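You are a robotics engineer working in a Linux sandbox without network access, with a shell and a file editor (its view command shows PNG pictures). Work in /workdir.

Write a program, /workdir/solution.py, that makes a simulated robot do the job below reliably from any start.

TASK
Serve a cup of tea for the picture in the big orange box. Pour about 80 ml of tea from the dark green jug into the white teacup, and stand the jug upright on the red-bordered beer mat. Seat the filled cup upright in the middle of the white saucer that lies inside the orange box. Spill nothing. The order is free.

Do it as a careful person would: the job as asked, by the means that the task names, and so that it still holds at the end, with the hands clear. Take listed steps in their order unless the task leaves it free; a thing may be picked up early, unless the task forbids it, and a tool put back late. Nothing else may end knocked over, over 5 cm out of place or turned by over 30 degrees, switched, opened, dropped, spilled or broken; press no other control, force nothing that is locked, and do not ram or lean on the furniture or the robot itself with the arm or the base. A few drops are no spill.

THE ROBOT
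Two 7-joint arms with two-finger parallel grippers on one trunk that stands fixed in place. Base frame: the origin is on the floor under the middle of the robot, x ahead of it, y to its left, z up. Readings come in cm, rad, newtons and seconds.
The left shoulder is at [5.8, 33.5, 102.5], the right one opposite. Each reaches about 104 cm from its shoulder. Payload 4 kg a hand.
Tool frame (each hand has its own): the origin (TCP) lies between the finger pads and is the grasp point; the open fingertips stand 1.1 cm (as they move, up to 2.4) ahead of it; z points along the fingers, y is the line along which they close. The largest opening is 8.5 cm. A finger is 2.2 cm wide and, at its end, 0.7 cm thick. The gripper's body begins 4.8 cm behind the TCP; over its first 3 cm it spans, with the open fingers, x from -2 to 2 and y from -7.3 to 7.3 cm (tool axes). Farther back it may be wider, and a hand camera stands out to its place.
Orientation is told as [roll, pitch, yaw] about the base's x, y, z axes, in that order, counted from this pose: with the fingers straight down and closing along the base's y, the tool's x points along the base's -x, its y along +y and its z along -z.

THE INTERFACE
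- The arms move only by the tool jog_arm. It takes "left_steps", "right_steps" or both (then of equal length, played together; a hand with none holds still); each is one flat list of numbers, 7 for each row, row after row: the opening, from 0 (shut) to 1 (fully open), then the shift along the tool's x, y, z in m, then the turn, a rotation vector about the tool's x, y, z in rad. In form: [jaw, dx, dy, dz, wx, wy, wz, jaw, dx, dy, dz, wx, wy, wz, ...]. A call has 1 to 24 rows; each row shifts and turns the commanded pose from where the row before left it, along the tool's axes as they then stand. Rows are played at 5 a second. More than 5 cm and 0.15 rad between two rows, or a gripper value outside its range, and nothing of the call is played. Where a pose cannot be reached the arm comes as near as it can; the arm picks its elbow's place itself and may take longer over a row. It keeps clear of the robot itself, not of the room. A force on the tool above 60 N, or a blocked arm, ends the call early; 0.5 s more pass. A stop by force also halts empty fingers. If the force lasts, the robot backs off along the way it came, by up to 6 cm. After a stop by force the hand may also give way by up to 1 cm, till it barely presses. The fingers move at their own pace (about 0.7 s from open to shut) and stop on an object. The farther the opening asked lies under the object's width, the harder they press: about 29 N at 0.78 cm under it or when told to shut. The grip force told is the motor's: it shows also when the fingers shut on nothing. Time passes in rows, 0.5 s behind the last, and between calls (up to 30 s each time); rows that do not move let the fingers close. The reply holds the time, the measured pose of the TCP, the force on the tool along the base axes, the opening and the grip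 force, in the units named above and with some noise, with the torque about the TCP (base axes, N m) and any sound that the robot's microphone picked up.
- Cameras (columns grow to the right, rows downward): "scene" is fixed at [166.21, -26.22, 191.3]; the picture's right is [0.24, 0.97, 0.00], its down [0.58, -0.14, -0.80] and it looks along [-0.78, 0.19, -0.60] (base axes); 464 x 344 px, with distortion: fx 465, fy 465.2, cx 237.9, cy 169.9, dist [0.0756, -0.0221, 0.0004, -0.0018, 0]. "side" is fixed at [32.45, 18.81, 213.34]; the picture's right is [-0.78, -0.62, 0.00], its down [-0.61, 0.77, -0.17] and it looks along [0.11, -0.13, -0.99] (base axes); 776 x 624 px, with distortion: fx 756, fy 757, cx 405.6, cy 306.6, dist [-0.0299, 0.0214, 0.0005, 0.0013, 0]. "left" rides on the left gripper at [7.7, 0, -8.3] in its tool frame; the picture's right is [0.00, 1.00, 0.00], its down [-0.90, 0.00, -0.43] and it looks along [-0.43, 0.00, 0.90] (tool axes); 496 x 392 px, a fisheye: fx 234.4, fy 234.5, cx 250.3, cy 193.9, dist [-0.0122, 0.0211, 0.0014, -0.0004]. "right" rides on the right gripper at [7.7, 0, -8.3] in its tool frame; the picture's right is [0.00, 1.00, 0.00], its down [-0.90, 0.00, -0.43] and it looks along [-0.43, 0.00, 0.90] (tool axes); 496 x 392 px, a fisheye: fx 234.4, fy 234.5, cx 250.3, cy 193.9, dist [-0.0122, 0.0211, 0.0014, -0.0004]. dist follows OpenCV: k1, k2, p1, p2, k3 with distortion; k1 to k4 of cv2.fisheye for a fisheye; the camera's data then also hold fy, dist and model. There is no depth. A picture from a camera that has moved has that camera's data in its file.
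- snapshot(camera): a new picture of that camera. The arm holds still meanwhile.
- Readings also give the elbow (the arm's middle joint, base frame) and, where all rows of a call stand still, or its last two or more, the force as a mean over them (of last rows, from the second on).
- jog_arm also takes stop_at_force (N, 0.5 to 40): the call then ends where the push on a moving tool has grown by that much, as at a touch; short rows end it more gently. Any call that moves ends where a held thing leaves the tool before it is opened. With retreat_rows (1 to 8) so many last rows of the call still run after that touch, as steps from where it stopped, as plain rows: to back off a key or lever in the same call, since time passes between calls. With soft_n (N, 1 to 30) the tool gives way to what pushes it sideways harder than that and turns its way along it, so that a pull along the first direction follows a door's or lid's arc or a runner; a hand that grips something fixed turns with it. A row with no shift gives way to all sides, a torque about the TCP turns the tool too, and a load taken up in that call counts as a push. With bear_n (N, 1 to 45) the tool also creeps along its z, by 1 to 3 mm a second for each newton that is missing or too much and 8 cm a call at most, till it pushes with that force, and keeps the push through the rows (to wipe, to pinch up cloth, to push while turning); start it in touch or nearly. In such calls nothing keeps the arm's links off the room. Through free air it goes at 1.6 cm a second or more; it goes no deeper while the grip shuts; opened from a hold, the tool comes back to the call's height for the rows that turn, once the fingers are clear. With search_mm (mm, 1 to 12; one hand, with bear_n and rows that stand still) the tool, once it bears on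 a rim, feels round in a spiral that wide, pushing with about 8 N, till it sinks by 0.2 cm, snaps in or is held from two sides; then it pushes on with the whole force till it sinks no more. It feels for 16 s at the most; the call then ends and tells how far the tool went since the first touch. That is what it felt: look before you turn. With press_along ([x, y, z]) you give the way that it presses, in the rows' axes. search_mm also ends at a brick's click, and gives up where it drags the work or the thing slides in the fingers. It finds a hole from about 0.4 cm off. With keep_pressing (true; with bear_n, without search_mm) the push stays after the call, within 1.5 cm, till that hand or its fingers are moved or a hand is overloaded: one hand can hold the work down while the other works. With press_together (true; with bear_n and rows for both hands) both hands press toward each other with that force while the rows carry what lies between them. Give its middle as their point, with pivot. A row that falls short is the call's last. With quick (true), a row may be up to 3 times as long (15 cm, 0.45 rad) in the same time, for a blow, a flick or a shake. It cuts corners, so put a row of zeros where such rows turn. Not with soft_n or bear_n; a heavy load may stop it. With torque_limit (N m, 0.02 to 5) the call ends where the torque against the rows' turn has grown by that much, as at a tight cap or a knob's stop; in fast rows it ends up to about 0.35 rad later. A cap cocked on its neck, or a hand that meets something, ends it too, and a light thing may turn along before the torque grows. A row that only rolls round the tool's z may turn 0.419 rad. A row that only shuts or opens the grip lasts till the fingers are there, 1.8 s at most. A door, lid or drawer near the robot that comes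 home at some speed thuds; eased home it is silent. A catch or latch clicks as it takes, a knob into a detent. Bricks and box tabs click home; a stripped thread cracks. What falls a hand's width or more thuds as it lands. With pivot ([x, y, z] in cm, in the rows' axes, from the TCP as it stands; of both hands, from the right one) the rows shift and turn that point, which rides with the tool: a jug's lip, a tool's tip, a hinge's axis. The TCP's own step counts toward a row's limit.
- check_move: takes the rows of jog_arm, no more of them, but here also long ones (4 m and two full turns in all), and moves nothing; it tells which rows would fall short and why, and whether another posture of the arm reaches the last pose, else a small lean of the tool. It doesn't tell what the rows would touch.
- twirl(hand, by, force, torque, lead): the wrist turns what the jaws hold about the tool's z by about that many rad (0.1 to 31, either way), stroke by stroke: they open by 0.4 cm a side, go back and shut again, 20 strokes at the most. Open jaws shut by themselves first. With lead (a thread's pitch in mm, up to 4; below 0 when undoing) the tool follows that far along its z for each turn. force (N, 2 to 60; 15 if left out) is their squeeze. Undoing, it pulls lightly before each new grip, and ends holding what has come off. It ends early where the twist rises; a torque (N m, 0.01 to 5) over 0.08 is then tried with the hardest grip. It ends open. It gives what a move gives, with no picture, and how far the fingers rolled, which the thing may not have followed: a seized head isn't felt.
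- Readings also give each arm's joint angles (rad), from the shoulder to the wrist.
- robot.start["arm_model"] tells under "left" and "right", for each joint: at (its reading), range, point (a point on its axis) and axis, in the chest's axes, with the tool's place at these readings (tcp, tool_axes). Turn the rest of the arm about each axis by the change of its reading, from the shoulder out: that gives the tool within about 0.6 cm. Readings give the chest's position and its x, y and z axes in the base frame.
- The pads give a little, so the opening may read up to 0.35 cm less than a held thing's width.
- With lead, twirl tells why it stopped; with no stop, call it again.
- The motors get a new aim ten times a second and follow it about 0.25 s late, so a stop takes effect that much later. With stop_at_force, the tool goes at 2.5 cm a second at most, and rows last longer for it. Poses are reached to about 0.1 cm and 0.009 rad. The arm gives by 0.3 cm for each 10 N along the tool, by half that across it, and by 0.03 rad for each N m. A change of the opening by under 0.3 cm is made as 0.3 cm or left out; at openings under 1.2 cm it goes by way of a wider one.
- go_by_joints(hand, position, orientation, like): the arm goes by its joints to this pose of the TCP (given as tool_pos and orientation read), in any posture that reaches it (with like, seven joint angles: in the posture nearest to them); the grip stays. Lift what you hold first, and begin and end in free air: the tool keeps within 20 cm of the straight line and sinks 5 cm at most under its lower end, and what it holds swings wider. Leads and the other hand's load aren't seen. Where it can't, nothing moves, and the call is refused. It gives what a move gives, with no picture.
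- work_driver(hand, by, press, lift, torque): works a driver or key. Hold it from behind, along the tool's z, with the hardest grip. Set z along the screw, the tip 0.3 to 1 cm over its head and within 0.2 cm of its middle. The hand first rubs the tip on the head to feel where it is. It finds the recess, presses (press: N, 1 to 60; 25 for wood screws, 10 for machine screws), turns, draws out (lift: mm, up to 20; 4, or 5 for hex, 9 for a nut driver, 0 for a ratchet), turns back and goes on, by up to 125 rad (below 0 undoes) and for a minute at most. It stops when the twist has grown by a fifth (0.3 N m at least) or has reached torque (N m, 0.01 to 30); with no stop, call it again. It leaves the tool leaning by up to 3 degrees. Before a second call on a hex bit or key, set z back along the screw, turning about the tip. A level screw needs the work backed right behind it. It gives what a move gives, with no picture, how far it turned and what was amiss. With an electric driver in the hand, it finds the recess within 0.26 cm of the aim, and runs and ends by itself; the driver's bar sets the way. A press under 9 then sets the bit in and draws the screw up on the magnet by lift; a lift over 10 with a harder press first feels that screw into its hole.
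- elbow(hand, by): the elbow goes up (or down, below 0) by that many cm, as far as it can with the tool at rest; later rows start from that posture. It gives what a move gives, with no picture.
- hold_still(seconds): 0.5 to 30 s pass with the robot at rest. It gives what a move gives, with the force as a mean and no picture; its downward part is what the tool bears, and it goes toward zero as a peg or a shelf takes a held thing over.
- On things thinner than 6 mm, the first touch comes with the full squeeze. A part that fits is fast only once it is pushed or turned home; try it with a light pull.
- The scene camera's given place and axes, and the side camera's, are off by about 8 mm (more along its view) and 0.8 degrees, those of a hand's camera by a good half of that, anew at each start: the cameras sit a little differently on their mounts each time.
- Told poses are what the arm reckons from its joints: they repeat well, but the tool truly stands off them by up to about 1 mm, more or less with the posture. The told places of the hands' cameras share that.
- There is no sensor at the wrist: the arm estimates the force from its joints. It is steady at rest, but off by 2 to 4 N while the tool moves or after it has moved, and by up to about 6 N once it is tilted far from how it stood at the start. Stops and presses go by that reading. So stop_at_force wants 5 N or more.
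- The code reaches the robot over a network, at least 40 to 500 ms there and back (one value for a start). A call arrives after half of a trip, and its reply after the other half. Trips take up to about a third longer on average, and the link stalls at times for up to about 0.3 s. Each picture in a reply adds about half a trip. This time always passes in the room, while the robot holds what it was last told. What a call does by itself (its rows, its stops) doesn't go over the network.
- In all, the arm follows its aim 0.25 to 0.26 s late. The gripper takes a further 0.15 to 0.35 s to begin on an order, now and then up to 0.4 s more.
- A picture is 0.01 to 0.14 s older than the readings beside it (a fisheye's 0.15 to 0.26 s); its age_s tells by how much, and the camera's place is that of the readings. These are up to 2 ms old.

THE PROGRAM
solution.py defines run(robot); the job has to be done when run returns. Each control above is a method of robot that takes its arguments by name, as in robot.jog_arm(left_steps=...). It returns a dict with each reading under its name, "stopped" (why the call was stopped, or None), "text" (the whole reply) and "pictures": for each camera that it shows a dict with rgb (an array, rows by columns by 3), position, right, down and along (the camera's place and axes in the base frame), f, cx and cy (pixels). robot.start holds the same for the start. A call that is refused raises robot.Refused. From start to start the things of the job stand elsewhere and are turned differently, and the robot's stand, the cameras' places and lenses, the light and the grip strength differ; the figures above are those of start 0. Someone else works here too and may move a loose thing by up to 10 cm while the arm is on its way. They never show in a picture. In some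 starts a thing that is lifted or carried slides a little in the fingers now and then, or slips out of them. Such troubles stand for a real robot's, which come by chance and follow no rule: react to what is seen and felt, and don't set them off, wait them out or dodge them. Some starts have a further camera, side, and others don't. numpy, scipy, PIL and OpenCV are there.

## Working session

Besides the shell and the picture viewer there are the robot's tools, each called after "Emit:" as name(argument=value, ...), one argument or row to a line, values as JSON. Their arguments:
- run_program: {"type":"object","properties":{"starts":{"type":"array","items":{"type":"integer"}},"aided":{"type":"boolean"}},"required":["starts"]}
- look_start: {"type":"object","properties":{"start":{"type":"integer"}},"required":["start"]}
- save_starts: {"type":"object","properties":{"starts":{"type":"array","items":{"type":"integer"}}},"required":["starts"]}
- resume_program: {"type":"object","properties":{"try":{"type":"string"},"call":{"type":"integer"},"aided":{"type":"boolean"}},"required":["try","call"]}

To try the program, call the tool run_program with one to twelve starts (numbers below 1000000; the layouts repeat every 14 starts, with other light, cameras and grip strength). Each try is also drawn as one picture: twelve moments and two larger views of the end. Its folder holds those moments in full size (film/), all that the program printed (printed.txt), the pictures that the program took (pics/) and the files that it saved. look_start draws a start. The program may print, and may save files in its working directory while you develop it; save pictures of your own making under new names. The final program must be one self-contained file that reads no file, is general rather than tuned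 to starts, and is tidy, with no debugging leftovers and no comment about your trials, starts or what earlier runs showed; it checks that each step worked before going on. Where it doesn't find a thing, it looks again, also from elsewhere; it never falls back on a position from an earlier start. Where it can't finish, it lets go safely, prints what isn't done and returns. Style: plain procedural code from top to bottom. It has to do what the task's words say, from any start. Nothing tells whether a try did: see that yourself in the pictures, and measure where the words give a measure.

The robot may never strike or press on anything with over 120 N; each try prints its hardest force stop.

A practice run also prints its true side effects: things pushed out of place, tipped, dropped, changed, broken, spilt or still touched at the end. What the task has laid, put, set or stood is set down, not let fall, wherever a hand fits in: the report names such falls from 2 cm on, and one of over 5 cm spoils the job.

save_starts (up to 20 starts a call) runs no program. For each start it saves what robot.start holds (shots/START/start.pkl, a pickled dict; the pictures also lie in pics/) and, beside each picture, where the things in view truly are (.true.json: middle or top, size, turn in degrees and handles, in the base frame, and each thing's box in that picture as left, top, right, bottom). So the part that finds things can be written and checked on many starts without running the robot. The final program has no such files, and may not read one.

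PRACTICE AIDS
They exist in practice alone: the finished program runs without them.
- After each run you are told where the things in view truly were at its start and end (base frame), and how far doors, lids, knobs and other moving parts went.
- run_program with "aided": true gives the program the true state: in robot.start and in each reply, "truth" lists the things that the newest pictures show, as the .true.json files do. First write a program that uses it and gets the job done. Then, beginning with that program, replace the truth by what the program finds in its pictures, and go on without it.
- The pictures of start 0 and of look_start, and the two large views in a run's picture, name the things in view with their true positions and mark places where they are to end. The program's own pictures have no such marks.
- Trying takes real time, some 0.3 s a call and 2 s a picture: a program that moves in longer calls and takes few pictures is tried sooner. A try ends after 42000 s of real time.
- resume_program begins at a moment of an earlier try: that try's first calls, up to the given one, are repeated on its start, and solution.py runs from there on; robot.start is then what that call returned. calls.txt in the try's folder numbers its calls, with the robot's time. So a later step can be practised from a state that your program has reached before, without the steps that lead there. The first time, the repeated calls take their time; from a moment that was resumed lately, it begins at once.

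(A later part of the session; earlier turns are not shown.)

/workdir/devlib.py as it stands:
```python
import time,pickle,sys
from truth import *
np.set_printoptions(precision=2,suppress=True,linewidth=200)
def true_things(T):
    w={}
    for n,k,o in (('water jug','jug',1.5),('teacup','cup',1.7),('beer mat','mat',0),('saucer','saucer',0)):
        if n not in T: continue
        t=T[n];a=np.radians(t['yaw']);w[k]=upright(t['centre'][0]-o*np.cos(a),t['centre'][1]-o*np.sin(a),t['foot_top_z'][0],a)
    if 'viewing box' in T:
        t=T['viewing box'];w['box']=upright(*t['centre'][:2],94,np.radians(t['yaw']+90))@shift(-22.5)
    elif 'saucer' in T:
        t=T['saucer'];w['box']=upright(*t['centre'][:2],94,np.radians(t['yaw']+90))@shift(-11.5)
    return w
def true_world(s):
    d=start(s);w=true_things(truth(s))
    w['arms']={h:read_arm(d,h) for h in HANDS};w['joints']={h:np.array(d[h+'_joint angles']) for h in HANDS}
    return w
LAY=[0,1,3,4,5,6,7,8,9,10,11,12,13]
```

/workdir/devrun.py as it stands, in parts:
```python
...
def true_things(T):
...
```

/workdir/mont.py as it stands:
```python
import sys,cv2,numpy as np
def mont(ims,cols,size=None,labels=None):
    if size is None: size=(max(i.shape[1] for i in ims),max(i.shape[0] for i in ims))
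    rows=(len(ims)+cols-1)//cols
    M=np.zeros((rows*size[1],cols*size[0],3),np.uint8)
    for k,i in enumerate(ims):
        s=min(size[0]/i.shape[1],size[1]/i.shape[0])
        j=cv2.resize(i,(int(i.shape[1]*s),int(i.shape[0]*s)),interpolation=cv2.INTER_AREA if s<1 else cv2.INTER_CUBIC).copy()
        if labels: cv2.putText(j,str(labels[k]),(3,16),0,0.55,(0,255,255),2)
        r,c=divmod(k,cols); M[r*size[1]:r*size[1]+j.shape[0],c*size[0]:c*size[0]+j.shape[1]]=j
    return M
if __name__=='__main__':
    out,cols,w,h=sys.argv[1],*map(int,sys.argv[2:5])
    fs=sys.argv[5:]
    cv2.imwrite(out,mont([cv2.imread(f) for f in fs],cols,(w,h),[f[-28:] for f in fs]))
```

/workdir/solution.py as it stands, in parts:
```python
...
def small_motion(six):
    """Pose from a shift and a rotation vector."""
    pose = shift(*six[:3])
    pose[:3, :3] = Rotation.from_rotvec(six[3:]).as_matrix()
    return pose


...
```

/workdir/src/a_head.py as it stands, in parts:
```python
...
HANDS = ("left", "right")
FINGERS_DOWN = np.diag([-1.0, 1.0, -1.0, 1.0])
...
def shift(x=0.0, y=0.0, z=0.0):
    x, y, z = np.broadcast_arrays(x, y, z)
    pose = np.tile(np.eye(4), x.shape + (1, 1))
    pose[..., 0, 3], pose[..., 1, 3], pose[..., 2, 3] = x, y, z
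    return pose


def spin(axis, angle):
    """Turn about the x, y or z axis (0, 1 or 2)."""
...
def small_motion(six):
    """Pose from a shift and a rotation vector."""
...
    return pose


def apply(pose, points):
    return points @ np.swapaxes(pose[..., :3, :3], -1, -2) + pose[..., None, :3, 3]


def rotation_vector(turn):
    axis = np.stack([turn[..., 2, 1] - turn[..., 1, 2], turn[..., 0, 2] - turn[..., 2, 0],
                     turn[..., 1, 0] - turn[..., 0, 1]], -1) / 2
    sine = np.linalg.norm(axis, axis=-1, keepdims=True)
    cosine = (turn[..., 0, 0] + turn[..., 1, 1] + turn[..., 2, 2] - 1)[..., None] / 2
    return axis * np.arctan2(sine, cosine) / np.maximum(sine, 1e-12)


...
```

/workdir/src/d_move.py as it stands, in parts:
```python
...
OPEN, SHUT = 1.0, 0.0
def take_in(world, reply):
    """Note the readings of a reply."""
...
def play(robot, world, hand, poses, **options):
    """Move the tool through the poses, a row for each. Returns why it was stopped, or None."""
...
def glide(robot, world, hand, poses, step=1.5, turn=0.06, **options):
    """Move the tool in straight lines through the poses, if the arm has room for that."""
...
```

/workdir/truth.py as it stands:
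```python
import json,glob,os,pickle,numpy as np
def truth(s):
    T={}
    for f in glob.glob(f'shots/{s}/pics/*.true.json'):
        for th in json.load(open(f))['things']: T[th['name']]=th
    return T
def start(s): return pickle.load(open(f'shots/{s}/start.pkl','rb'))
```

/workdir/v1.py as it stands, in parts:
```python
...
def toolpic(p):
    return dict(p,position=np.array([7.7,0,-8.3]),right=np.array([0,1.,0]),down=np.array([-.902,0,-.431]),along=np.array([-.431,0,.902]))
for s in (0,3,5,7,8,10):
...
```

View /workdir/my/a.png

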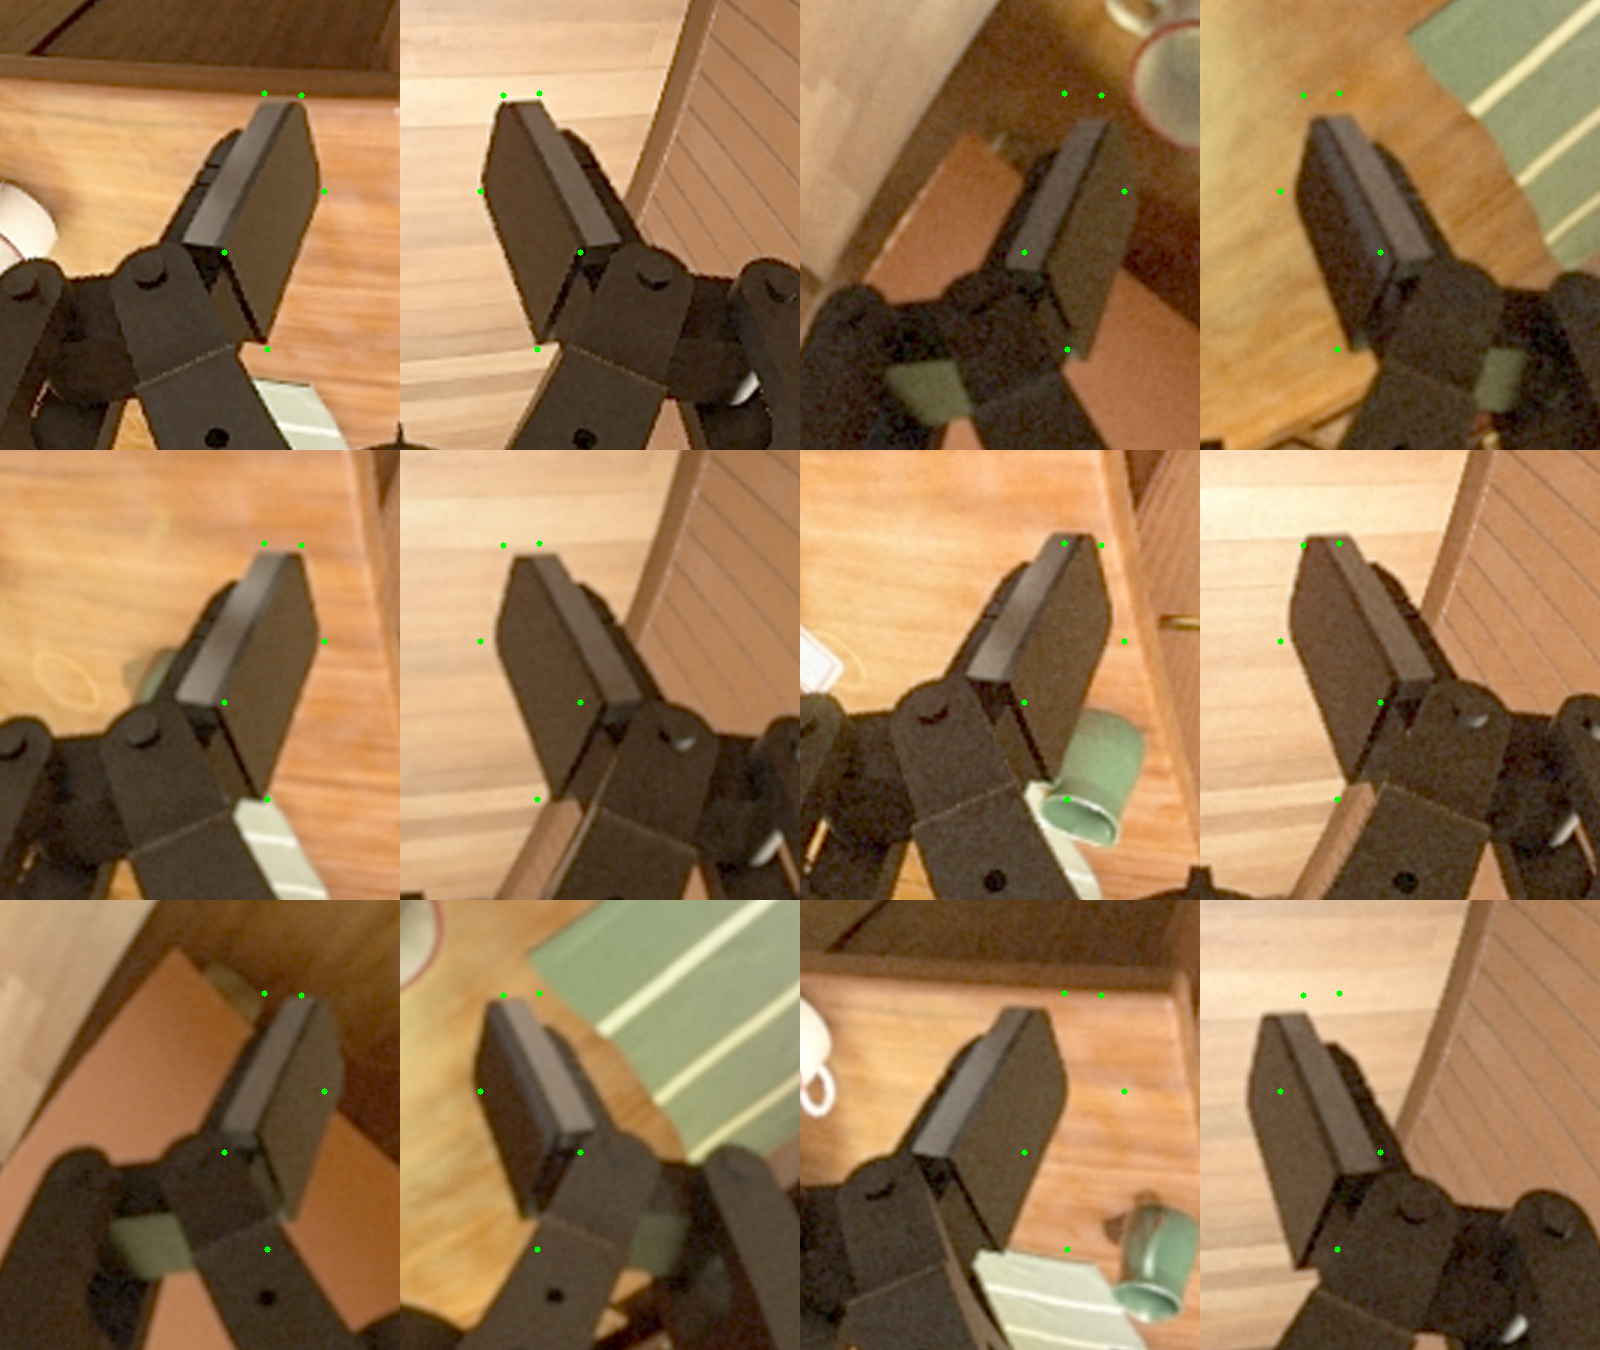

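```bash
cd /workdir
cat > src/e_see.py <<'EOF'
# ---------------------------------------------------------------- seeing
# A model of a thing is a list of cues. A cue is a line of points on the thing, with two offsets
# across that line as the camera sees it; the colour at the first offset should exceed that at the
# second in a given sense. Colours are logarithms, so exposure and colour cast drop out.

LIGHTER, REDDER = np.array([0.33, 0.34, 0.33]), np.array([1.0, -2.0, 1.0])
GREENER, WHITER = np.array([-1.0, 1.0, 0.0]), np.array([-1.0, 0.3, 0.7])


def read_view(picture):
    eye = shift(*picture["position"])
    eye[:3, :3] = Rotation.from_matrix(np.transpose([picture[axis] for axis in ("right", "down", "along")])).as_matrix()
    colour = np.log(cv2.GaussianBlur(picture["rgb"].astype(np.float32), (0, 0), 0.7) + 10)
    lens = [picture["f"], picture.get("fy", picture["f"]), picture["cx"], picture["cy"]]
    return {"eye": eye, "colour": colour, "lens": np.float32(lens), "bend": np.float32(picture.get("dist", [0] * 5)),
            "fisheye": picture.get("model") == "fisheye", "depth": np.full(colour.shape[:2], 1000, np.float32)}


def project(view, points):
    """Pixels of points that are given in the camera's frame."""
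    x, y, z = np.moveaxis(points.astype(np.float32), -1, 0)
    k = view["bend"]
    if view["fisheye"]:
        radius = np.hypot(x, y) + 1e-6
        angle = np.arctan2(radius, z)
        square = angle * angle
        scale = angle * (1 + square * (k[0] + square * (k[1] + square * (k[2] + square * k[3])))) / radius
        u, v, outside = x * scale, y * scale, angle > 1.04
    else:
        x, y = x / np.maximum(z, 1), y / np.maximum(z, 1)
        square = x * x + y * y
        scale = 1 + square * (k[0] + square * (k[1] + square * k[4]))
        u = x * scale + 2 * k[2] * x * y + k[3] * (square + 2 * x * x)
        v = y * scale + 2 * k[3] * x * y + k[2] * (square + 2 * y * y)
        outside = square > 1.2
    fx, fy, cx, cy = view["lens"]
    return np.where(outside, np.float32(-9), u * fx + cx), v * fy + cy


def colour_at(view, points):
    """Colours at rows of points in the camera's frame; nan where they are hidden or out of the picture."""
    u, v = project(view, points)
    colour = cv2.remap(view["colour"], u, v, cv2.INTER_LINEAR, borderValue=[np.nan] * 3)
    colour[cv2.remap(view["depth"], u, v, cv2.INTER_NEAREST) ** 2 < (points * points).sum(-1)] = np.nan
    return colour


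def ring(radius, z, count=36, start=0.0, end=2 * np.pi):
    angle = start + (end - start) * (np.arange(count) + 0.5) / count
    return (np.c_[radius * np.cos(angle), radius * np.sin(angle), np.full(count, z)],
            np.c_[-np.sin(angle), np.cos(angle), np.zeros(count)])


def line(corners, step):
    points, tangents = [], []
    for a, b in itertools.pairwise(np.array(corners, float)):
        count = int(np.ceil(np.linalg.norm(b - a) / step))
        points += [a + (b - a) * (k + 0.5) / count for k in range(count)]
        tangents += [(b - a) / np.linalg.norm(b - a)] * count
    return np.array(points), np.array(tangents)


def agreement(view, cues, poses):
    """How well each cue is borne out (-1 to 1) at each pose, and how much of it is in sight."""
    poses = (np.linalg.inv(view["eye"]) @ poses).astype(np.float32)
    scores, seen = [], []
    for (points, tangents), first, second, sense, clear in cues:
        points = apply(poses, np.float32(points))
        across = np.cross(np.float32(tangents) @ np.swapaxes(poses[:, :3, :3], 1, 2), -points)
        across /= np.sqrt((across * across).sum(-1, keepdims=True)) + 1e-6
        step = colour_at(view, points + first * across) - colour_at(view, points + second * across)
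        step = np.abs(step).mean(-1) if sense is None else step @ np.float32(sense)
        visible = np.isfinite(step)
        step = np.where(visible, step / (np.abs(step) + clear), 0)
        seen.append(visible.mean(1))
        scores.append(step.mean(1) / np.maximum(seen[-1], 0.5))
    return np.transpose(scores), np.transpose(seen)


def settle(rate, pose, spread, rounds=7, count=240):
    """The pose near this one that rates best, by sampling ever closer round the best samples."""
    chance = np.random.default_rng(0)
    middle, scatter = np.zeros(6), np.diag(np.square(spread))
    for _ in range(rounds):
        trials = chance.multivariate_normal(middle, scatter, count, method="eigh")
        best = trials[np.argsort(-rate(pose @ small_motion(trials), trials))[:count // 10]]
        middle, scatter = best.mean(0), 1.3 * np.cov(best.T) + 0.08 * scatter
    return pose @ small_motion(middle)
EOF
python3 - <<'EOF'
s=open('/workdir/src/a_head.py').read()
s=s.replace('''    pose = shift(*six[:3])
    pose[:3, :3] = Rotation.from_rotvec(six[3:]).as_matrix()
''','''    six = np.asarray(six, float)
    pose = shift(*np.moveaxis(six[..., :3], -1, 0))
    pose[..., :3, :3] = Rotation.from_rotvec(six[..., 3:]).as_matrix()
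''')
open('/workdir/src/a_head.py','w').write(s)
EOF
python3 --version
cat > dv.py <<'EOF'
# dev helpers for vision
import glob
for f in sorted(glob.glob('src/[a-y]_*.py')): exec(open(f).read())
exec(open('devlib.py').read())
from mont import mont
def tool_of(r,h):
    t=shift(*r[h+'_tool_pos']);t[:3,:3]=Rotation.from_euler('xyz',r[h+'_orientation']).as_matrix();return t@FINGERS_DOWN
def snaps(run):
    "(index,tag,camera,picture,last readings,truth dict)"
    L=pickle.load(open(f'runs/{run}/log.pkl','rb'));T={};out=[];R={}
    for i,(n,t,k,r) in enumerate(L):
        if 'left_tool_pos' in r or 'right_tool_pos' in r: R={**R,**{a:b for a,b in r.items() if a!='pictures'}}
        T={**T,**{x['name']:x for x in r.get('truth') or []}}
        for c,p in (r.get('pictures') or {}).items(): out.append((i,t or n,c,p,R,T))
    return out
def draw(pic,view,items,z=1,gamma=0.7):
    im=cv2.resize((((pic['rgb'][...,::-1]/255.)**gamma)*255).astype(np.uint8),None,fx=z,fy=z,interpolation=cv2.INTER_CUBIC)
    for cues,pose,col in items:
        for (P,_),*_ in cues:
            u,v=project(view,apply(np.linalg.inv(view['eye'])@pose,P))
            for a,b in zip(u,v): cv2.circle(im,(int(((a+.5)*z-.5)*8),int(((b+.5)*z-.5)*8)),6,col,-1,cv2.LINE_AA,3)
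    return im
EOF
cat > v2.py <<'EOF'
exec(open('dv.py').read())
def pad(e,tip=1.1,th=0.7,X=1.1):
    c=[]
    for s in (1,-1):
        cs=[(X,s*(4.26+th),0.3),(X,s*(4.26+th),tip),(X,s*4.26,tip),(-X,s*4.26,tip),(-X,s*4.26,-2.4)]
        c.append((line(cs[::s],0.2),e,-e,LIGHTER-0.5*GREENER,0.5))
    return c
ims=[];E=[]
for s in [x for x in range(20) if x%14!=2]:
    d=start(s)
    for h in HANDS:
        p=d['pictures'][h];v=read_view(p);T=tool_of(d,h);t=time.time()
        P=T
        for e,sp,n in ((0.25,[.5,.5,.5,0,0,.01],600),(0.07,[.1,.1,.1,0,0,.008],240)):
            c=pad(e)
            P=settle(lambda ps,tr:agreement(v,c,ps)[0].mean(1),P,sp,count=n)
        D=np.linalg.inv(T)@P;E.append([*D[:3,3],rotation_vector(D)[2]*57.3])
        print(s,h,np.array(E[-1]),agreement(v,c,P[None])[0][0],'%.2f'%(time.time()-t))
        im=draw(p,v,[(c,P,(0,255,0))],2);ims.append(np.hstack([im[430:660,200:380],im[430:660,620:800]]))
print(np.mean(E,0),np.std(E,0))
cv2.imwrite('my/a.png',mont(ims[:24],4))
EOF
python3 v2.py
```

```text
Python 3.13.15
0 left [-0.06 -0.02 -0.15 -0.53] [0.69 0.53] 0.06
0 right [-0.61  0.06  0.36 -0.26] [0.37 0.27] 0.06
1 left [ 0.01 -0.12 -0.08 -0.05] [0.62 0.55] 0.06
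1 right [-0.27 -0.03  0.63 -0.4 ] [0.41 0.41] 0.06
3 left [-2.79  1.44  2.47 -3.45] [0.55 0.08] 0.06
3 right [ 1.28  0.04 -1.61 -5.26] [0.28 0.39] 0.06
4 left [ 0.23  0.33 -0.13 -0.6 ] [0.55 0.48] 0.06
4 right [-0.31 -0.11  0.33  0.07] [0.36 0.55] 0.06
5 left [ 0.18  0.12 -0.44  0.4 ] [0.62 0.57] 0.06
5 right [ 0.02  0.36 -1.15 -3.3 ] [0.5  0.21] 0.06
6 left [-0.09 -0.12 -0.08  1.46] [0.61 0.37] 0.06
6 right [-0.32 -0.84  0.17 -2.94] [0.42 0.36] 0.06
7 left [ 0.41 -0.04 -0.24  0.12] [0.63 0.57] 0.07
7 right [-0.22 -0.87 -0.48  2.9 ] [0.28 0.42] 0.06
8 left [-0.4  -0.17  0.04 -4.3 ] [0.54 0.22] 0.06
8 right [-0.1   0.08 -0.03  0.52] [0.42 0.24] 0.06
9 left [ 0.06  0.11 -0.72  0.43] [0.46 0.37] 0.06
9 right [-0.15 -0.12 -0.77 -3.12] [0.4  0.16] 0.06
10 left [ 0.13 -0.87 -0.62  0.27] [0.64 0.6 ] 0.07
10 right [-0.32 -0.3  -0.28 -0.09] [0.49 0.4 ] 0.07
11 left [ 0.73 -0.24 -0.79  0.24] [0.6 0.5] 0.07
11 right [-0.04  0.09 -0.72 -0.48] [0.42 0.44] 0.06
12 left [ 0.11  0.16 -0.07 -0.88] [0.47 0.33] 0.07
12 right [ 0.15 -0.12 -0.39  1.39] [0.47 0.18] 0.07
13 left [-0.1   0.06 -0.35 -1.08] [0.56 0.65] 0.06
13 right [ 0.31 -0.59 -0.59  1.16] [0.61 0.44] 0.06
14 left [ 0.29 -0.06 -1.04  0.11] [0.63 0.55] 0.06
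14 right [-0.68 -0.09  0.47  1.88] [0.27 0.36] 0.07
15 left [ 0.65  0.38 -0.06 -0.61] [0.62 0.56] 0.06
15 right [ 0.3  -0.23 -0.15 -0.4 ] [0.45 0.42] 0.06
17 left [ 0.01 -0.21 -1.46 -4.29] [0.58 0.22] 0.06
17 right [ 1.23  0.32 -1.   -5.55] [0.3  0.39] 0.06
18 left [-0.27 -0.26  0.45 -0.64] [0.56 0.46] 0.06
18 right [-0.06 -0.26 -0.8   0.2 ] [0.29 0.62] 0.06
19 left [-0.09  0.22 -0.33  0.34] [0.63 0.55] 0.06
19 right [-0.89  0.34  0.92 -0.44] [0.51 0.11] 0.06
[-0.05 -0.04 -0.24 -0.75] [0.64 0.4  0.72 1.96]
```

View /workdir/my/a.png

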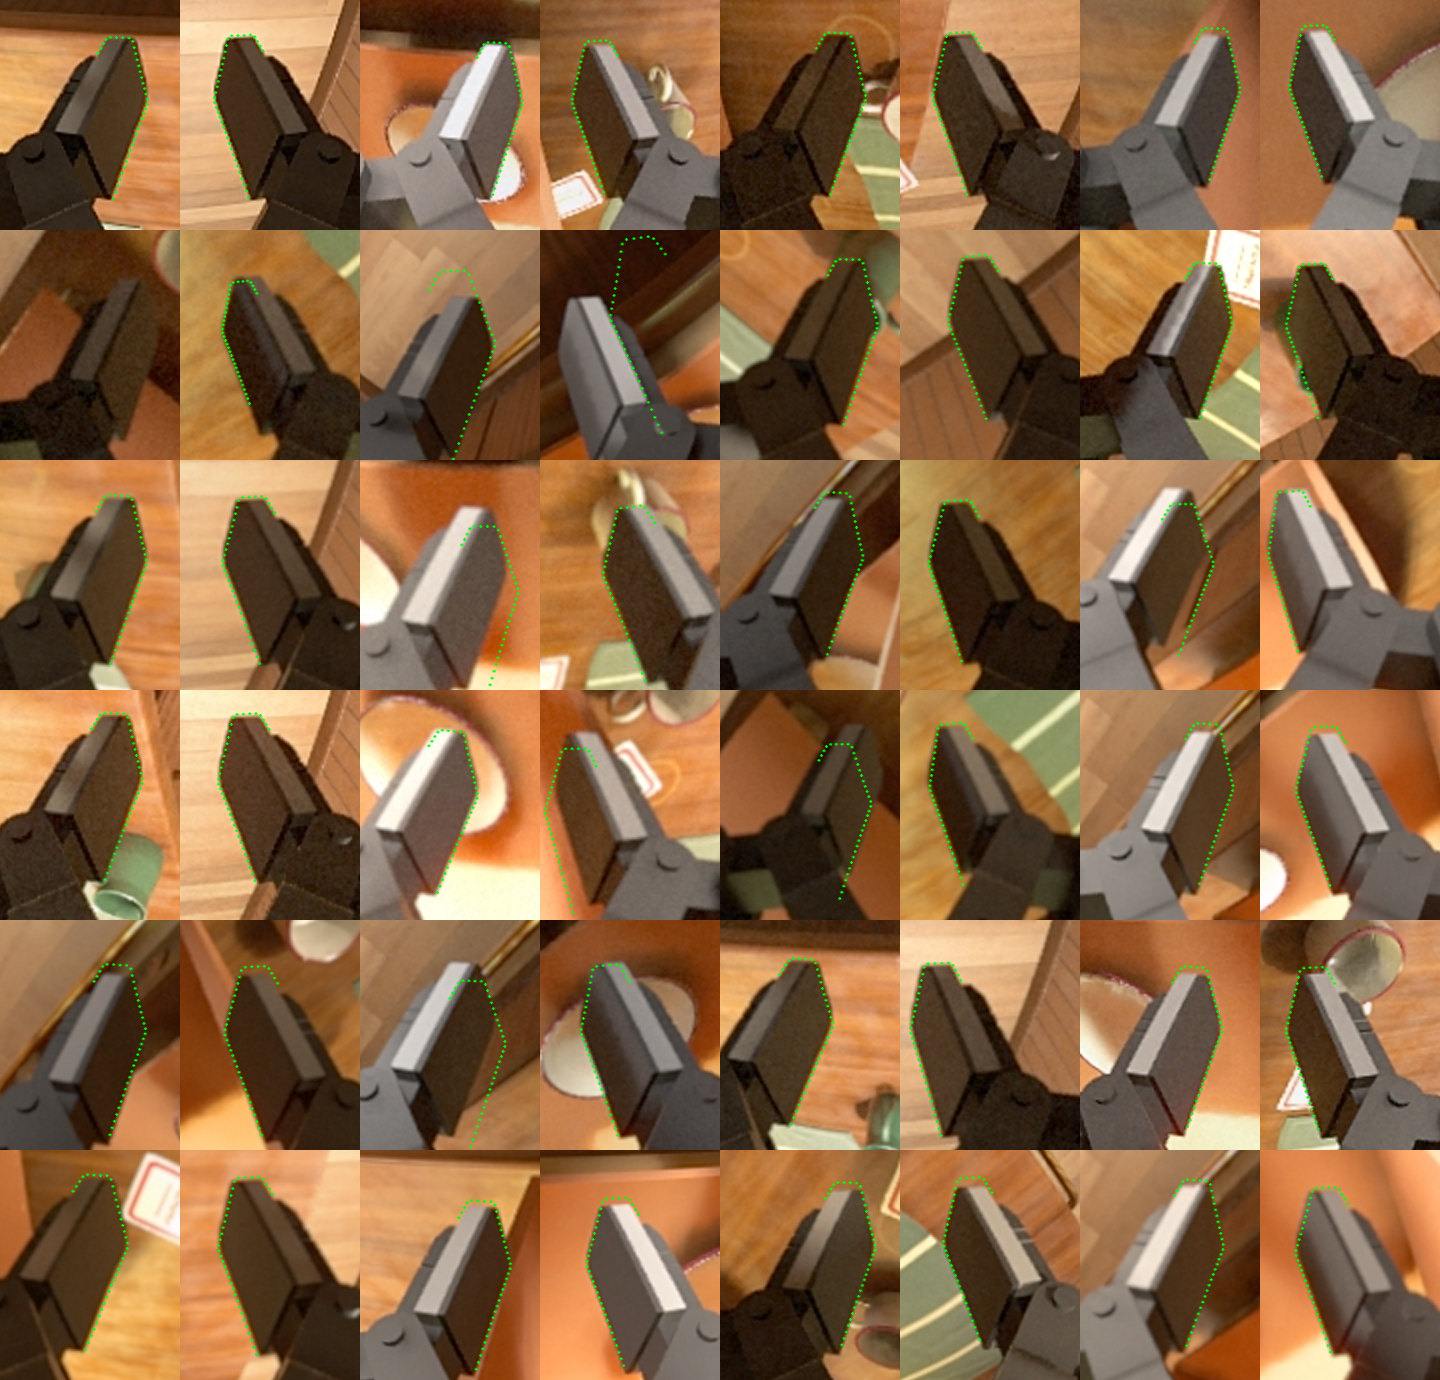

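```bash
cd /workdir; cat > v3.py <<'EOF'
exec(open('dv.py').read())
def cupc(e): return [(ring(3.88,6.05,60),0,-0.2-2*e,REDDER,0.4),(ring(3.88,6.05,60),0,0.2+2*e,REDDER,0.4)]
ims=[]
for run in ('011_start7','011_start8'):
    for i,tag,c,p,R,T in snaps(run):
        if not (tag.endswith('later') and int(tag.split()[1])>=54 or tag in('beside','righted','cup near','cup at','cup standoff')): continue
        v=read_view(p);P=true_things(T)['cup']
        for e,sp in ((0.15,[.5,.5,.4,0,0,0]),(0.07,[.1,.1,.2,0,0,0])):
            cu=cupc(e);P=settle(lambda ps,tr:agreement(v,cu,ps)[0].mean(1),P,sp)
        print(run,tag,P[:3,3]-true_things(T)['cup'][:3,3],agreement(v,cu,P[None])[0][0])
        L=np.linalg.inv(P)@v['eye'];a0=np.arctan2(-L[1,3],-L[0,3])
        z=np.arange(7,-0.01,-0.04);ph=a0+np.linspace(-1.5,1.5,120);r=np.interp(z,[0.9,6.2],[3.55,3.7])
        X=np.stack(np.broadcast_arrays(r[:,None]*np.cos(ph),r[:,None]*np.sin(ph),z[:,None]),-1)
        col=np.exp(colour_at(v,apply(np.linalg.inv(v['eye'])@P,X)))-10
        im=(np.clip(np.nan_to_num(col)/np.nanpercentile(col,98),0,1)**0.7*255).astype(np.uint8)[...,::-1]
        im=cv2.resize(im,None,fx=1.4,fy=2)
        for k in range(8): cv2.line(im,(0,int((7-k)/0.02)),(12,int((7-k)/0.02)),(0,255,0),1)
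        cv2.putText(im,tag,(2,14),0,.5,(0,255,255),1);ims.append(im)
cv2.imwrite('my/a.png',mont(ims,10))
EOF
python3 v3.py
```

```text
011_start7 beside [ 0.02 -0.26  0.7 ] [0.66 0.66]
011_start7 tip 54 later [-0.24 -0.34  0.13] [0.57 0.6 ]
011_start7 tip 58 later [-0.19 -0.34  0.06] [0.57 0.58]
011_start7 tip 62 later [-0.19 -0.32  0.05] [0.61 0.59]
011_start7 tip 66 later [-0.11 -0.31 -0.02] [0.61 0.61]
011_start7 tip 70 later [-0.12 -0.3  -0.02] [0.58 0.57]
011_start7 righted [ 0.03 -0.24  0.68] [0.66 0.66]
011_start7 cup standoff [-0.57  0.69  0.8 ] [0.61 0.61]
011_start7 cup near [-0.57  0.69  0.77] [0.67 0.67]
011_start7 cup at [-0.5   0.75  0.7 ] [0.68 0.67]
011_start8 beside [ 0.   -0.03 -0.62] [0.62 0.61]
011_start8 tip 54 later [-0.07  0.7  -0.4 ] [0.61 0.59]
011_start8 tip 58 later [-0.05  0.77 -0.38] [0.66 0.62]
011_start8 tip 62 later [-0.02  0.86 -0.36] [0.67 0.62]
011_start8 tip 66 later [-0.02  0.91 -0.33] [0.62 0.62]
011_start8 tip 70 later [ 0.02  0.88 -0.26] [0.54 0.63]
011_start8 righted [-0.06 -0.06 -0.72] [0.61 0.6 ]
011_start8 cup standoff [-0.08 -0.34  0.36] [0.57 0.59]
011_start8 cup near [-0.15 -0.28  0.32] [0.65 0.65]
011_start8 cup at [-0.07 -0.31  0.32] [0.69 0.68]
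```

View /workdir/my/a.png

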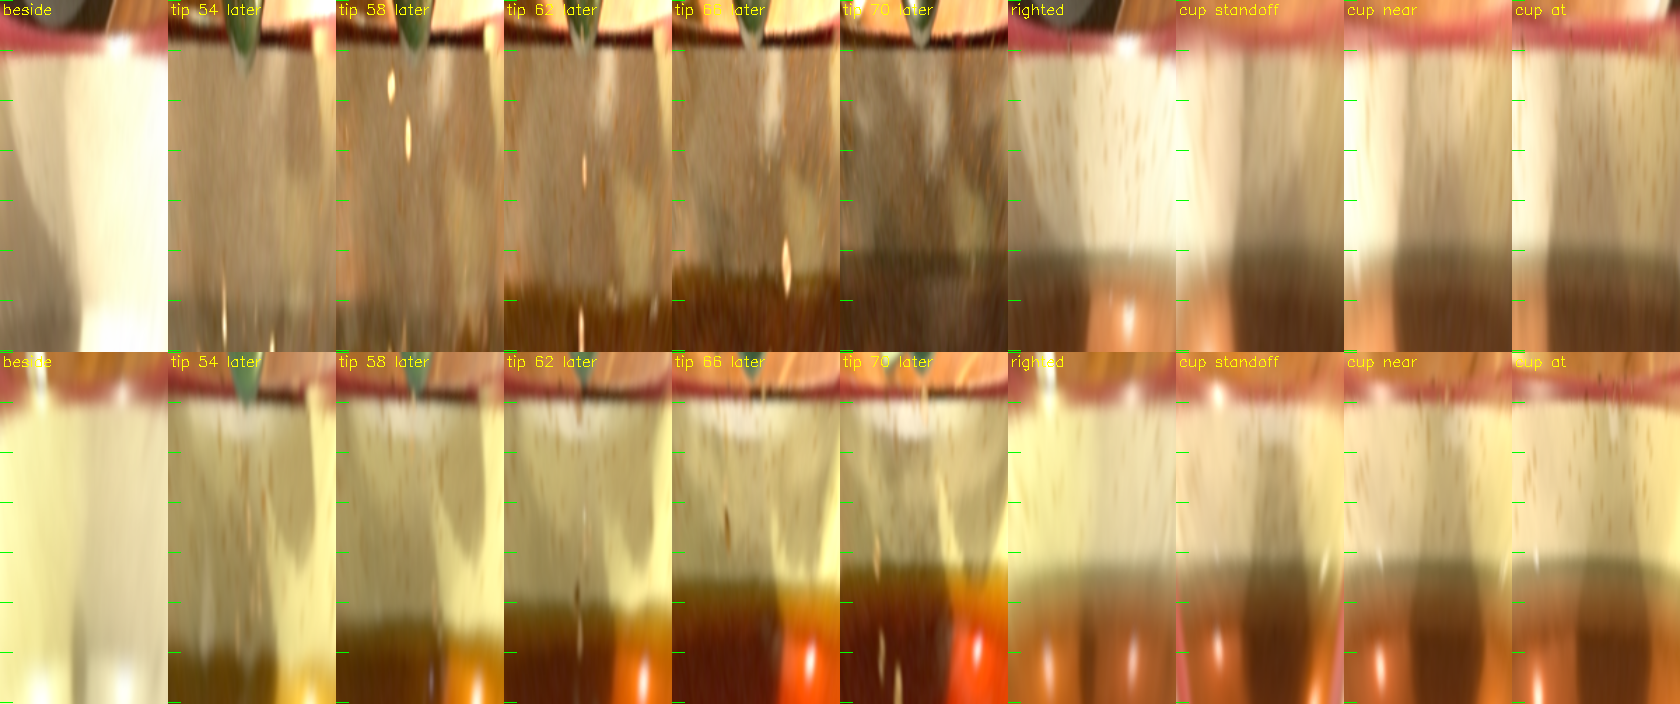

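```bash
cd /workdir
sed -n '97,102p' runs/011_start7/calls.txt | cut -c1-120;  sed -n '99,104p' runs/011_start8/calls.txt | cut -c1-120
cat > e7.py <<'EOF'
def run(robot):
    w={'joints':{},'tool':{},'width':{},'jaw':dict.fromkeys(HANDS,SHUT)};h='right'
    take_in(w,robot.hold_still(seconds=0.5));print(w['joints'][h],w['width'][h])
    glide(robot,w,h,[shift(z=12)@w['tool'][h]])
    T=w['tool'][h];f=T[:3,2]*[1,1,0];f/=np.linalg.norm(f)
    s=-1 if w['joints'][h][6]<0 else 1
    for sg in (s,-s):
        play(robot,w,h,[w['tool'][h]@spin(2,sg*0.1)]);q=w['joints'][h][6];play(robot,w,h,[T])
        if abs(q)<abs(w['joints'][h][6]): break
    play(robot,w,h,[T@spin(2,sg*a) for a in np.linspace(0,2.9,30)])
    a=w['tool'][h];play(robot,w,h,[a@spin(1,x) for x in np.linspace(0,0.35,8)])
    r=robot.hold_still(seconds=8);print(robot.snapshot(camera=h)['truth'])
EOF
cat src/a_head.py src/b_arm.py src/c_plan.py src/d_move.py e7.py > solution.py
```

```text
97 179.3 s jog_arm
98 179.6 s snapshot
99 181.2 s jog_arm
100 181.6 s snapshot
101 187.4 s jog_arm
102 191.8 s jog_arm
99 153.8 s jog_arm
100 153.9 s snapshot
101 155.2 s jog_arm
102 155.3 s snapshot
103 160.7 s jog_arm
104 166.1 s jog_arm
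```

Emit:
resume_program(
  try="011_start7",
  call=99,
  aided=true,
)

```text
start 7: the program ran to its end; ended at 207 s after 9 calls; force stops 0; side effects: teacup tipped; spilled 61 ml or g; teacup is still touched; something was spilt; picture: runs/012_start7/film.png
truly, at the start (base frame, cm): water jug middle [64.5, 39.2, 98.3], turned -154.0 degrees; teacup middle [45.8, 7.9, 97.1], turned -56.0 degrees; beer mat middle [61.2, 7.9, 94.1], turned -138.0 degrees; saucer middle [52.0, -32.1, 101.6], turned -90.0 degrees; viewing box middle [63.0, -32.1, 116.4], turned -90.0 degrees
truly, at the end (base frame, cm): water jug middle [61.7, 9.2, 98.5], turned 69.0 degrees; teacup middle [45.1, 11.0, 110.7], turned 104.0 degrees; beer mat middle [61.2, 7.9, 94.1], turned -138.0 degrees; saucer middle [52.0, -32.1, 101.6], turned -90.0 degrees; viewing box middle [63.0, -32.1, 116.4], turned -90.0 degrees
[ 0.902  0.389 -0.283  1.93   1.379  0.675 -1.881] 8.0
[{'name': 'water jug', 'centre': [61.7, 9.2, 98.5], 'size': [10.5, 7.3, 8.6], 'yaw': 69.0, 'tilt': 0, 'foot_top_z': [94.2, 102.8], 'handles': [[63.4, 13.3, 99.7]]}, {'name': 'teacup', 'centre': [45.1, 11.0, 110.7], 'size': [11.4, 8.0, 6.2], 'yaw': 104.0, 'tilt': 75, 'foot_top_z': [105.5, 115.9]}, {'name': 'beer mat', 'centre': [61.2, 7.9, 94.1], 'size': [9.4, 9.4, 0.2], 'yaw': -138.0, 'tilt': 0, 'foot_top_z': [94.0, 94.2]}, {'name': 'saucer', 'centre': [52.0, -32.1, 101.6], 'size': [15.0, 14.6, 2.4], 'yaw': -90.0, 'tilt': 0, 'foot_top_z': [100.4, 102.8]}, {'name': 'viewing box', 'centre': [63.0, -32.1, 116.4], 'size': [57.0, 45.0, 44.9], 'yaw': -90.0, 'tilt': 0, 'foot_top_z': [94.0, 138.9]}]
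```

Emit:
resume_program(
  try="011_start8",
  call=101,
  aided=true,
)

```text
start 8: the program crashed; ended at 170 s after 7 calls; force stops 0; side effects: teacup tipped; spilled 89 ml or g; teacup is still touched; something was spilt; picture: runs/013_start8/film.png
truly, at the start (base frame, cm): water jug middle [19.9, 46.2, 98.3], turned 154.0 degrees; teacup middle [38.0, 49.8, 97.1], turned -135.0 degrees; beer mat middle [18.0, 67.5, 94.1], turned 5.0 degrees; saucer middle [68.9, 11.7, 101.6], turned -45.0 degrees; viewing box middle [76.7, 19.5, 116.4], turned -45.0 degrees
truly, at the end (base frame, cm): water jug middle [17.3, 68.8, 98.5], turned 120.0 degrees; teacup middle [39.8, 50.6, 112.6], turned -63.0 degrees; beer mat middle [18.0, 67.5, 94.1], turned 5.0 degrees; saucer middle [68.9, 11.7, 101.6], turned -45.0 degrees; bar towel middle [50.4, 85.7, 94.3], its own corners [[44.2, 62.7, 94.3], [72.2, 91.0, 94.3], [56.8, 107.7, 94.3], [28.8, 79.4, 94.4]], 100% lying open
[ 0.939  1.121 -0.935  0.944  1.721  0.684 -1.119] 8.06
Traceback (most recent call last):
  File "solution.py", line 600, in run
    a=w['tool'][h];play(robot,w,h,[a@spin(1,x) for x in np.linspace(0,0.35,8)])
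                   ~~~~^^^^^^^^^^^^^^^^^^^^^^^^^^^^^^^^^^^^^^^^^^^^^^^^^^^^^^^^
  File "solution.py", line 540, in play
    raise Trouble(f"the {hand} hand fell short of its aim")
<run_path>.Trouble: the right hand fell short of its aim
```

```bash
cd /workdir
cat >> src/e_see.py <<'EOF'


def finger_cues(slack):
    """The outline of the open finger pads, in the tool's frame."""
    cues = []
    for side in (1, -1):
        corners = [(1.1, 4.96, 0.3), (1.1, 4.96, 1.05), (1.1, 4.26, 1.05), (-1.1, 4.26, 1.05), (-1.1, 4.26, -2.4)]
        outline = line((np.array(corners) * [1, side, 1])[::side], 0.2)
        cues += [(outline, slack, -slack, None, 0.25), (outline, slack, -slack, -WHITER, 0.25)]
    return cues


def camera_error(views):
    """How the fingers seem displaced in pictures of the open hand; the views are in the tool's frame."""
    usual, pose = np.array([0.55, 0.55, 0.55, 1.0, 1.0, 0.012]), np.eye(4)
    for slack, spread, count in ((0.2, [0.6, 0.6, 0.6, 0, 0, 0.008], 1200), (0.07, [0.1, 0.1, 0.1, 0, 0, 0.008], 240)):
        def rate(poses):
            score = np.mean([agreement(view, finger_cues(slack), poses)[0] for view in views], (0, 2))
            return score - 0.004 * np.square(np.c_[poses[:, :3, 3], rotation_vector(poses)] / usual).sum(1)
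        pose = settle(rate, pose, spread, count)
    return pose
EOF
python3 - <<'EOF'
s=open('/workdir/src/e_see.py').read()
s=s.replace("def settle(rate, pose, spread, rounds=7, count=240):","def settle(rate, pose, spread, count=240):").replace("for _ in range(rounds):","for _ in range(7):").replace("rate(pose @ small_motion(trials), trials)","rate(pose @ small_motion(trials))")
open('/workdir/src/e_see.py','w').write(s)
EOF
cat >> dv.py <<'EOF'
def calib(S,h):
    vs=[]
    for i,t,c,p,R,T in S:
        if c==h and R[h+'_width']>8.4 and not t.endswith((' at','open','near')):
            v=read_view(p);v['eye']=np.linalg.inv(tool_of(R,h))@v['eye'];vs.append(v)
    return camera_error(vs[-5:]),vs
def cview(x,E):
    i,t,c,p,R,T=x;v=read_view(p)
    if c in HANDS: v['eye']=tool_of(R,c)@np.linalg.inv(E[c])@np.linalg.inv(tool_of(R,c))@v['eye']
    return v
def rect(v,P,z,half,px=400,g=0.6):
    a=np.linspace(-half,half,px);X=np.stack(np.broadcast_arrays(a[None],-a[:,None],z),-1)
    col=np.exp(colour_at(v,apply(np.linalg.inv(v['eye'])@P,X)))-10
    im=np.ascontiguousarray((np.clip(np.nan_to_num(col)/255,0,1)**g*255).astype(np.uint8)[...,::-1])
    for x in range(-int(half),int(half)+1):
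        for y in range(-int(half),int(half)+1):
            cv2.circle(im,(round((x+half)/(2*half)*(px-1)),round((y+half)/(2*half)*(px-1))),2 if x*y==0 else 1,(255,255,0),-1)
    return im
EOF
cat > v4.py <<'EOF'
exec(open('dv.py').read())
ims=[]
for run in ('011_start7','011_start8'):
    S=snaps(run);E={}
    for h in HANDS:
        E[h],vs=calib(S,h);print(run,h,E[h][:3,3],[camera_error([v])[:3,3] for v in vs])
    for x in S:
        i,tag,c,p,R,T=x;W=true_things(T)
        if tag in('beside','tip 62 later','cup standoff','cup near','cup at'):
            v=cview(x,E);P=W['cup']
            for e,sp in ((0.15,[.5,.5,.4,0,0,0]),(0.07,[.1,.1,.2,0,0,0])):
                cu=[(ring(3.88,6.05,60),0,s*(0.2+2*e),REDDER,0.4) for s in (1,-1)];P=settle(lambda ps:agreement(v,cu,ps)[0].mean(1),P,sp)
            print(tag,P[:3,3]-W['cup'][:3,3])
        if tag=='jug near': ims.append(rect(cview(x,E),W['jug'],8.6,7))
        if tag=='jug at': ims.append(rect(cview(x,E),W['jug'],8.6,4.5,g=0.45))
        if tag=='beside' and run[-1]=='7' or tag=='tip 30' and run[-1]=='8': ims.append(rect(cview(x,E),W['mat'],0.2,6,g=1))
        if tag=='mouth': ims.append(rect(cview(x,E),W['saucer'],2.4,9,g=1))
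cv2.imwrite('my/a.png',mont(ims,4))
EOF
python3 v4.py
```

```text
011_start7 left [ 0.48 -0.12 -0.25] [array([-0.59,  0.67, -0.78]), array([ 0.58, -0.24, -0.45]), array([ 0.55, -0.06, -0.17])]
011_start7 right [ 0.16 -0.77 -0.58] [array([ 0.26, -0.75, -0.64]), array([ 0.06, -0.69, -0.43]), array([ 0.16, -0.77, -0.51])]
beside [ 0.09 -0.01  0.26]
tip 62 later [0.14 0.08 0.01]
cup standoff [-0.02  0.06  0.29]
cup near [-0.01  0.07  0.25]
cup at [0.05 0.12 0.19]
011_start8 left [-0.44  0.21  0.62] [array([-0.42,  0.19,  0.69]), array([0.97, 0.56, 0.06]), array([-0.65,  0.17,  0.7 ])]
011_start8 right [-0.24  0.01 -0.22] [array([-0.09,  0.08, -0.2 ]), array([-0.16,  0.06, -0.27]), array([-0.11, -0.08, -0.19])]
beside [ 0.21 -0.04  0.13]
tip 62 later [0.13 0.18 0.01]
cup standoff [ 0.07 -0.07  0.44]
cup near [ 0.01 -0.01  0.4 ]
cup at [ 0.07 -0.04  0.41]
```

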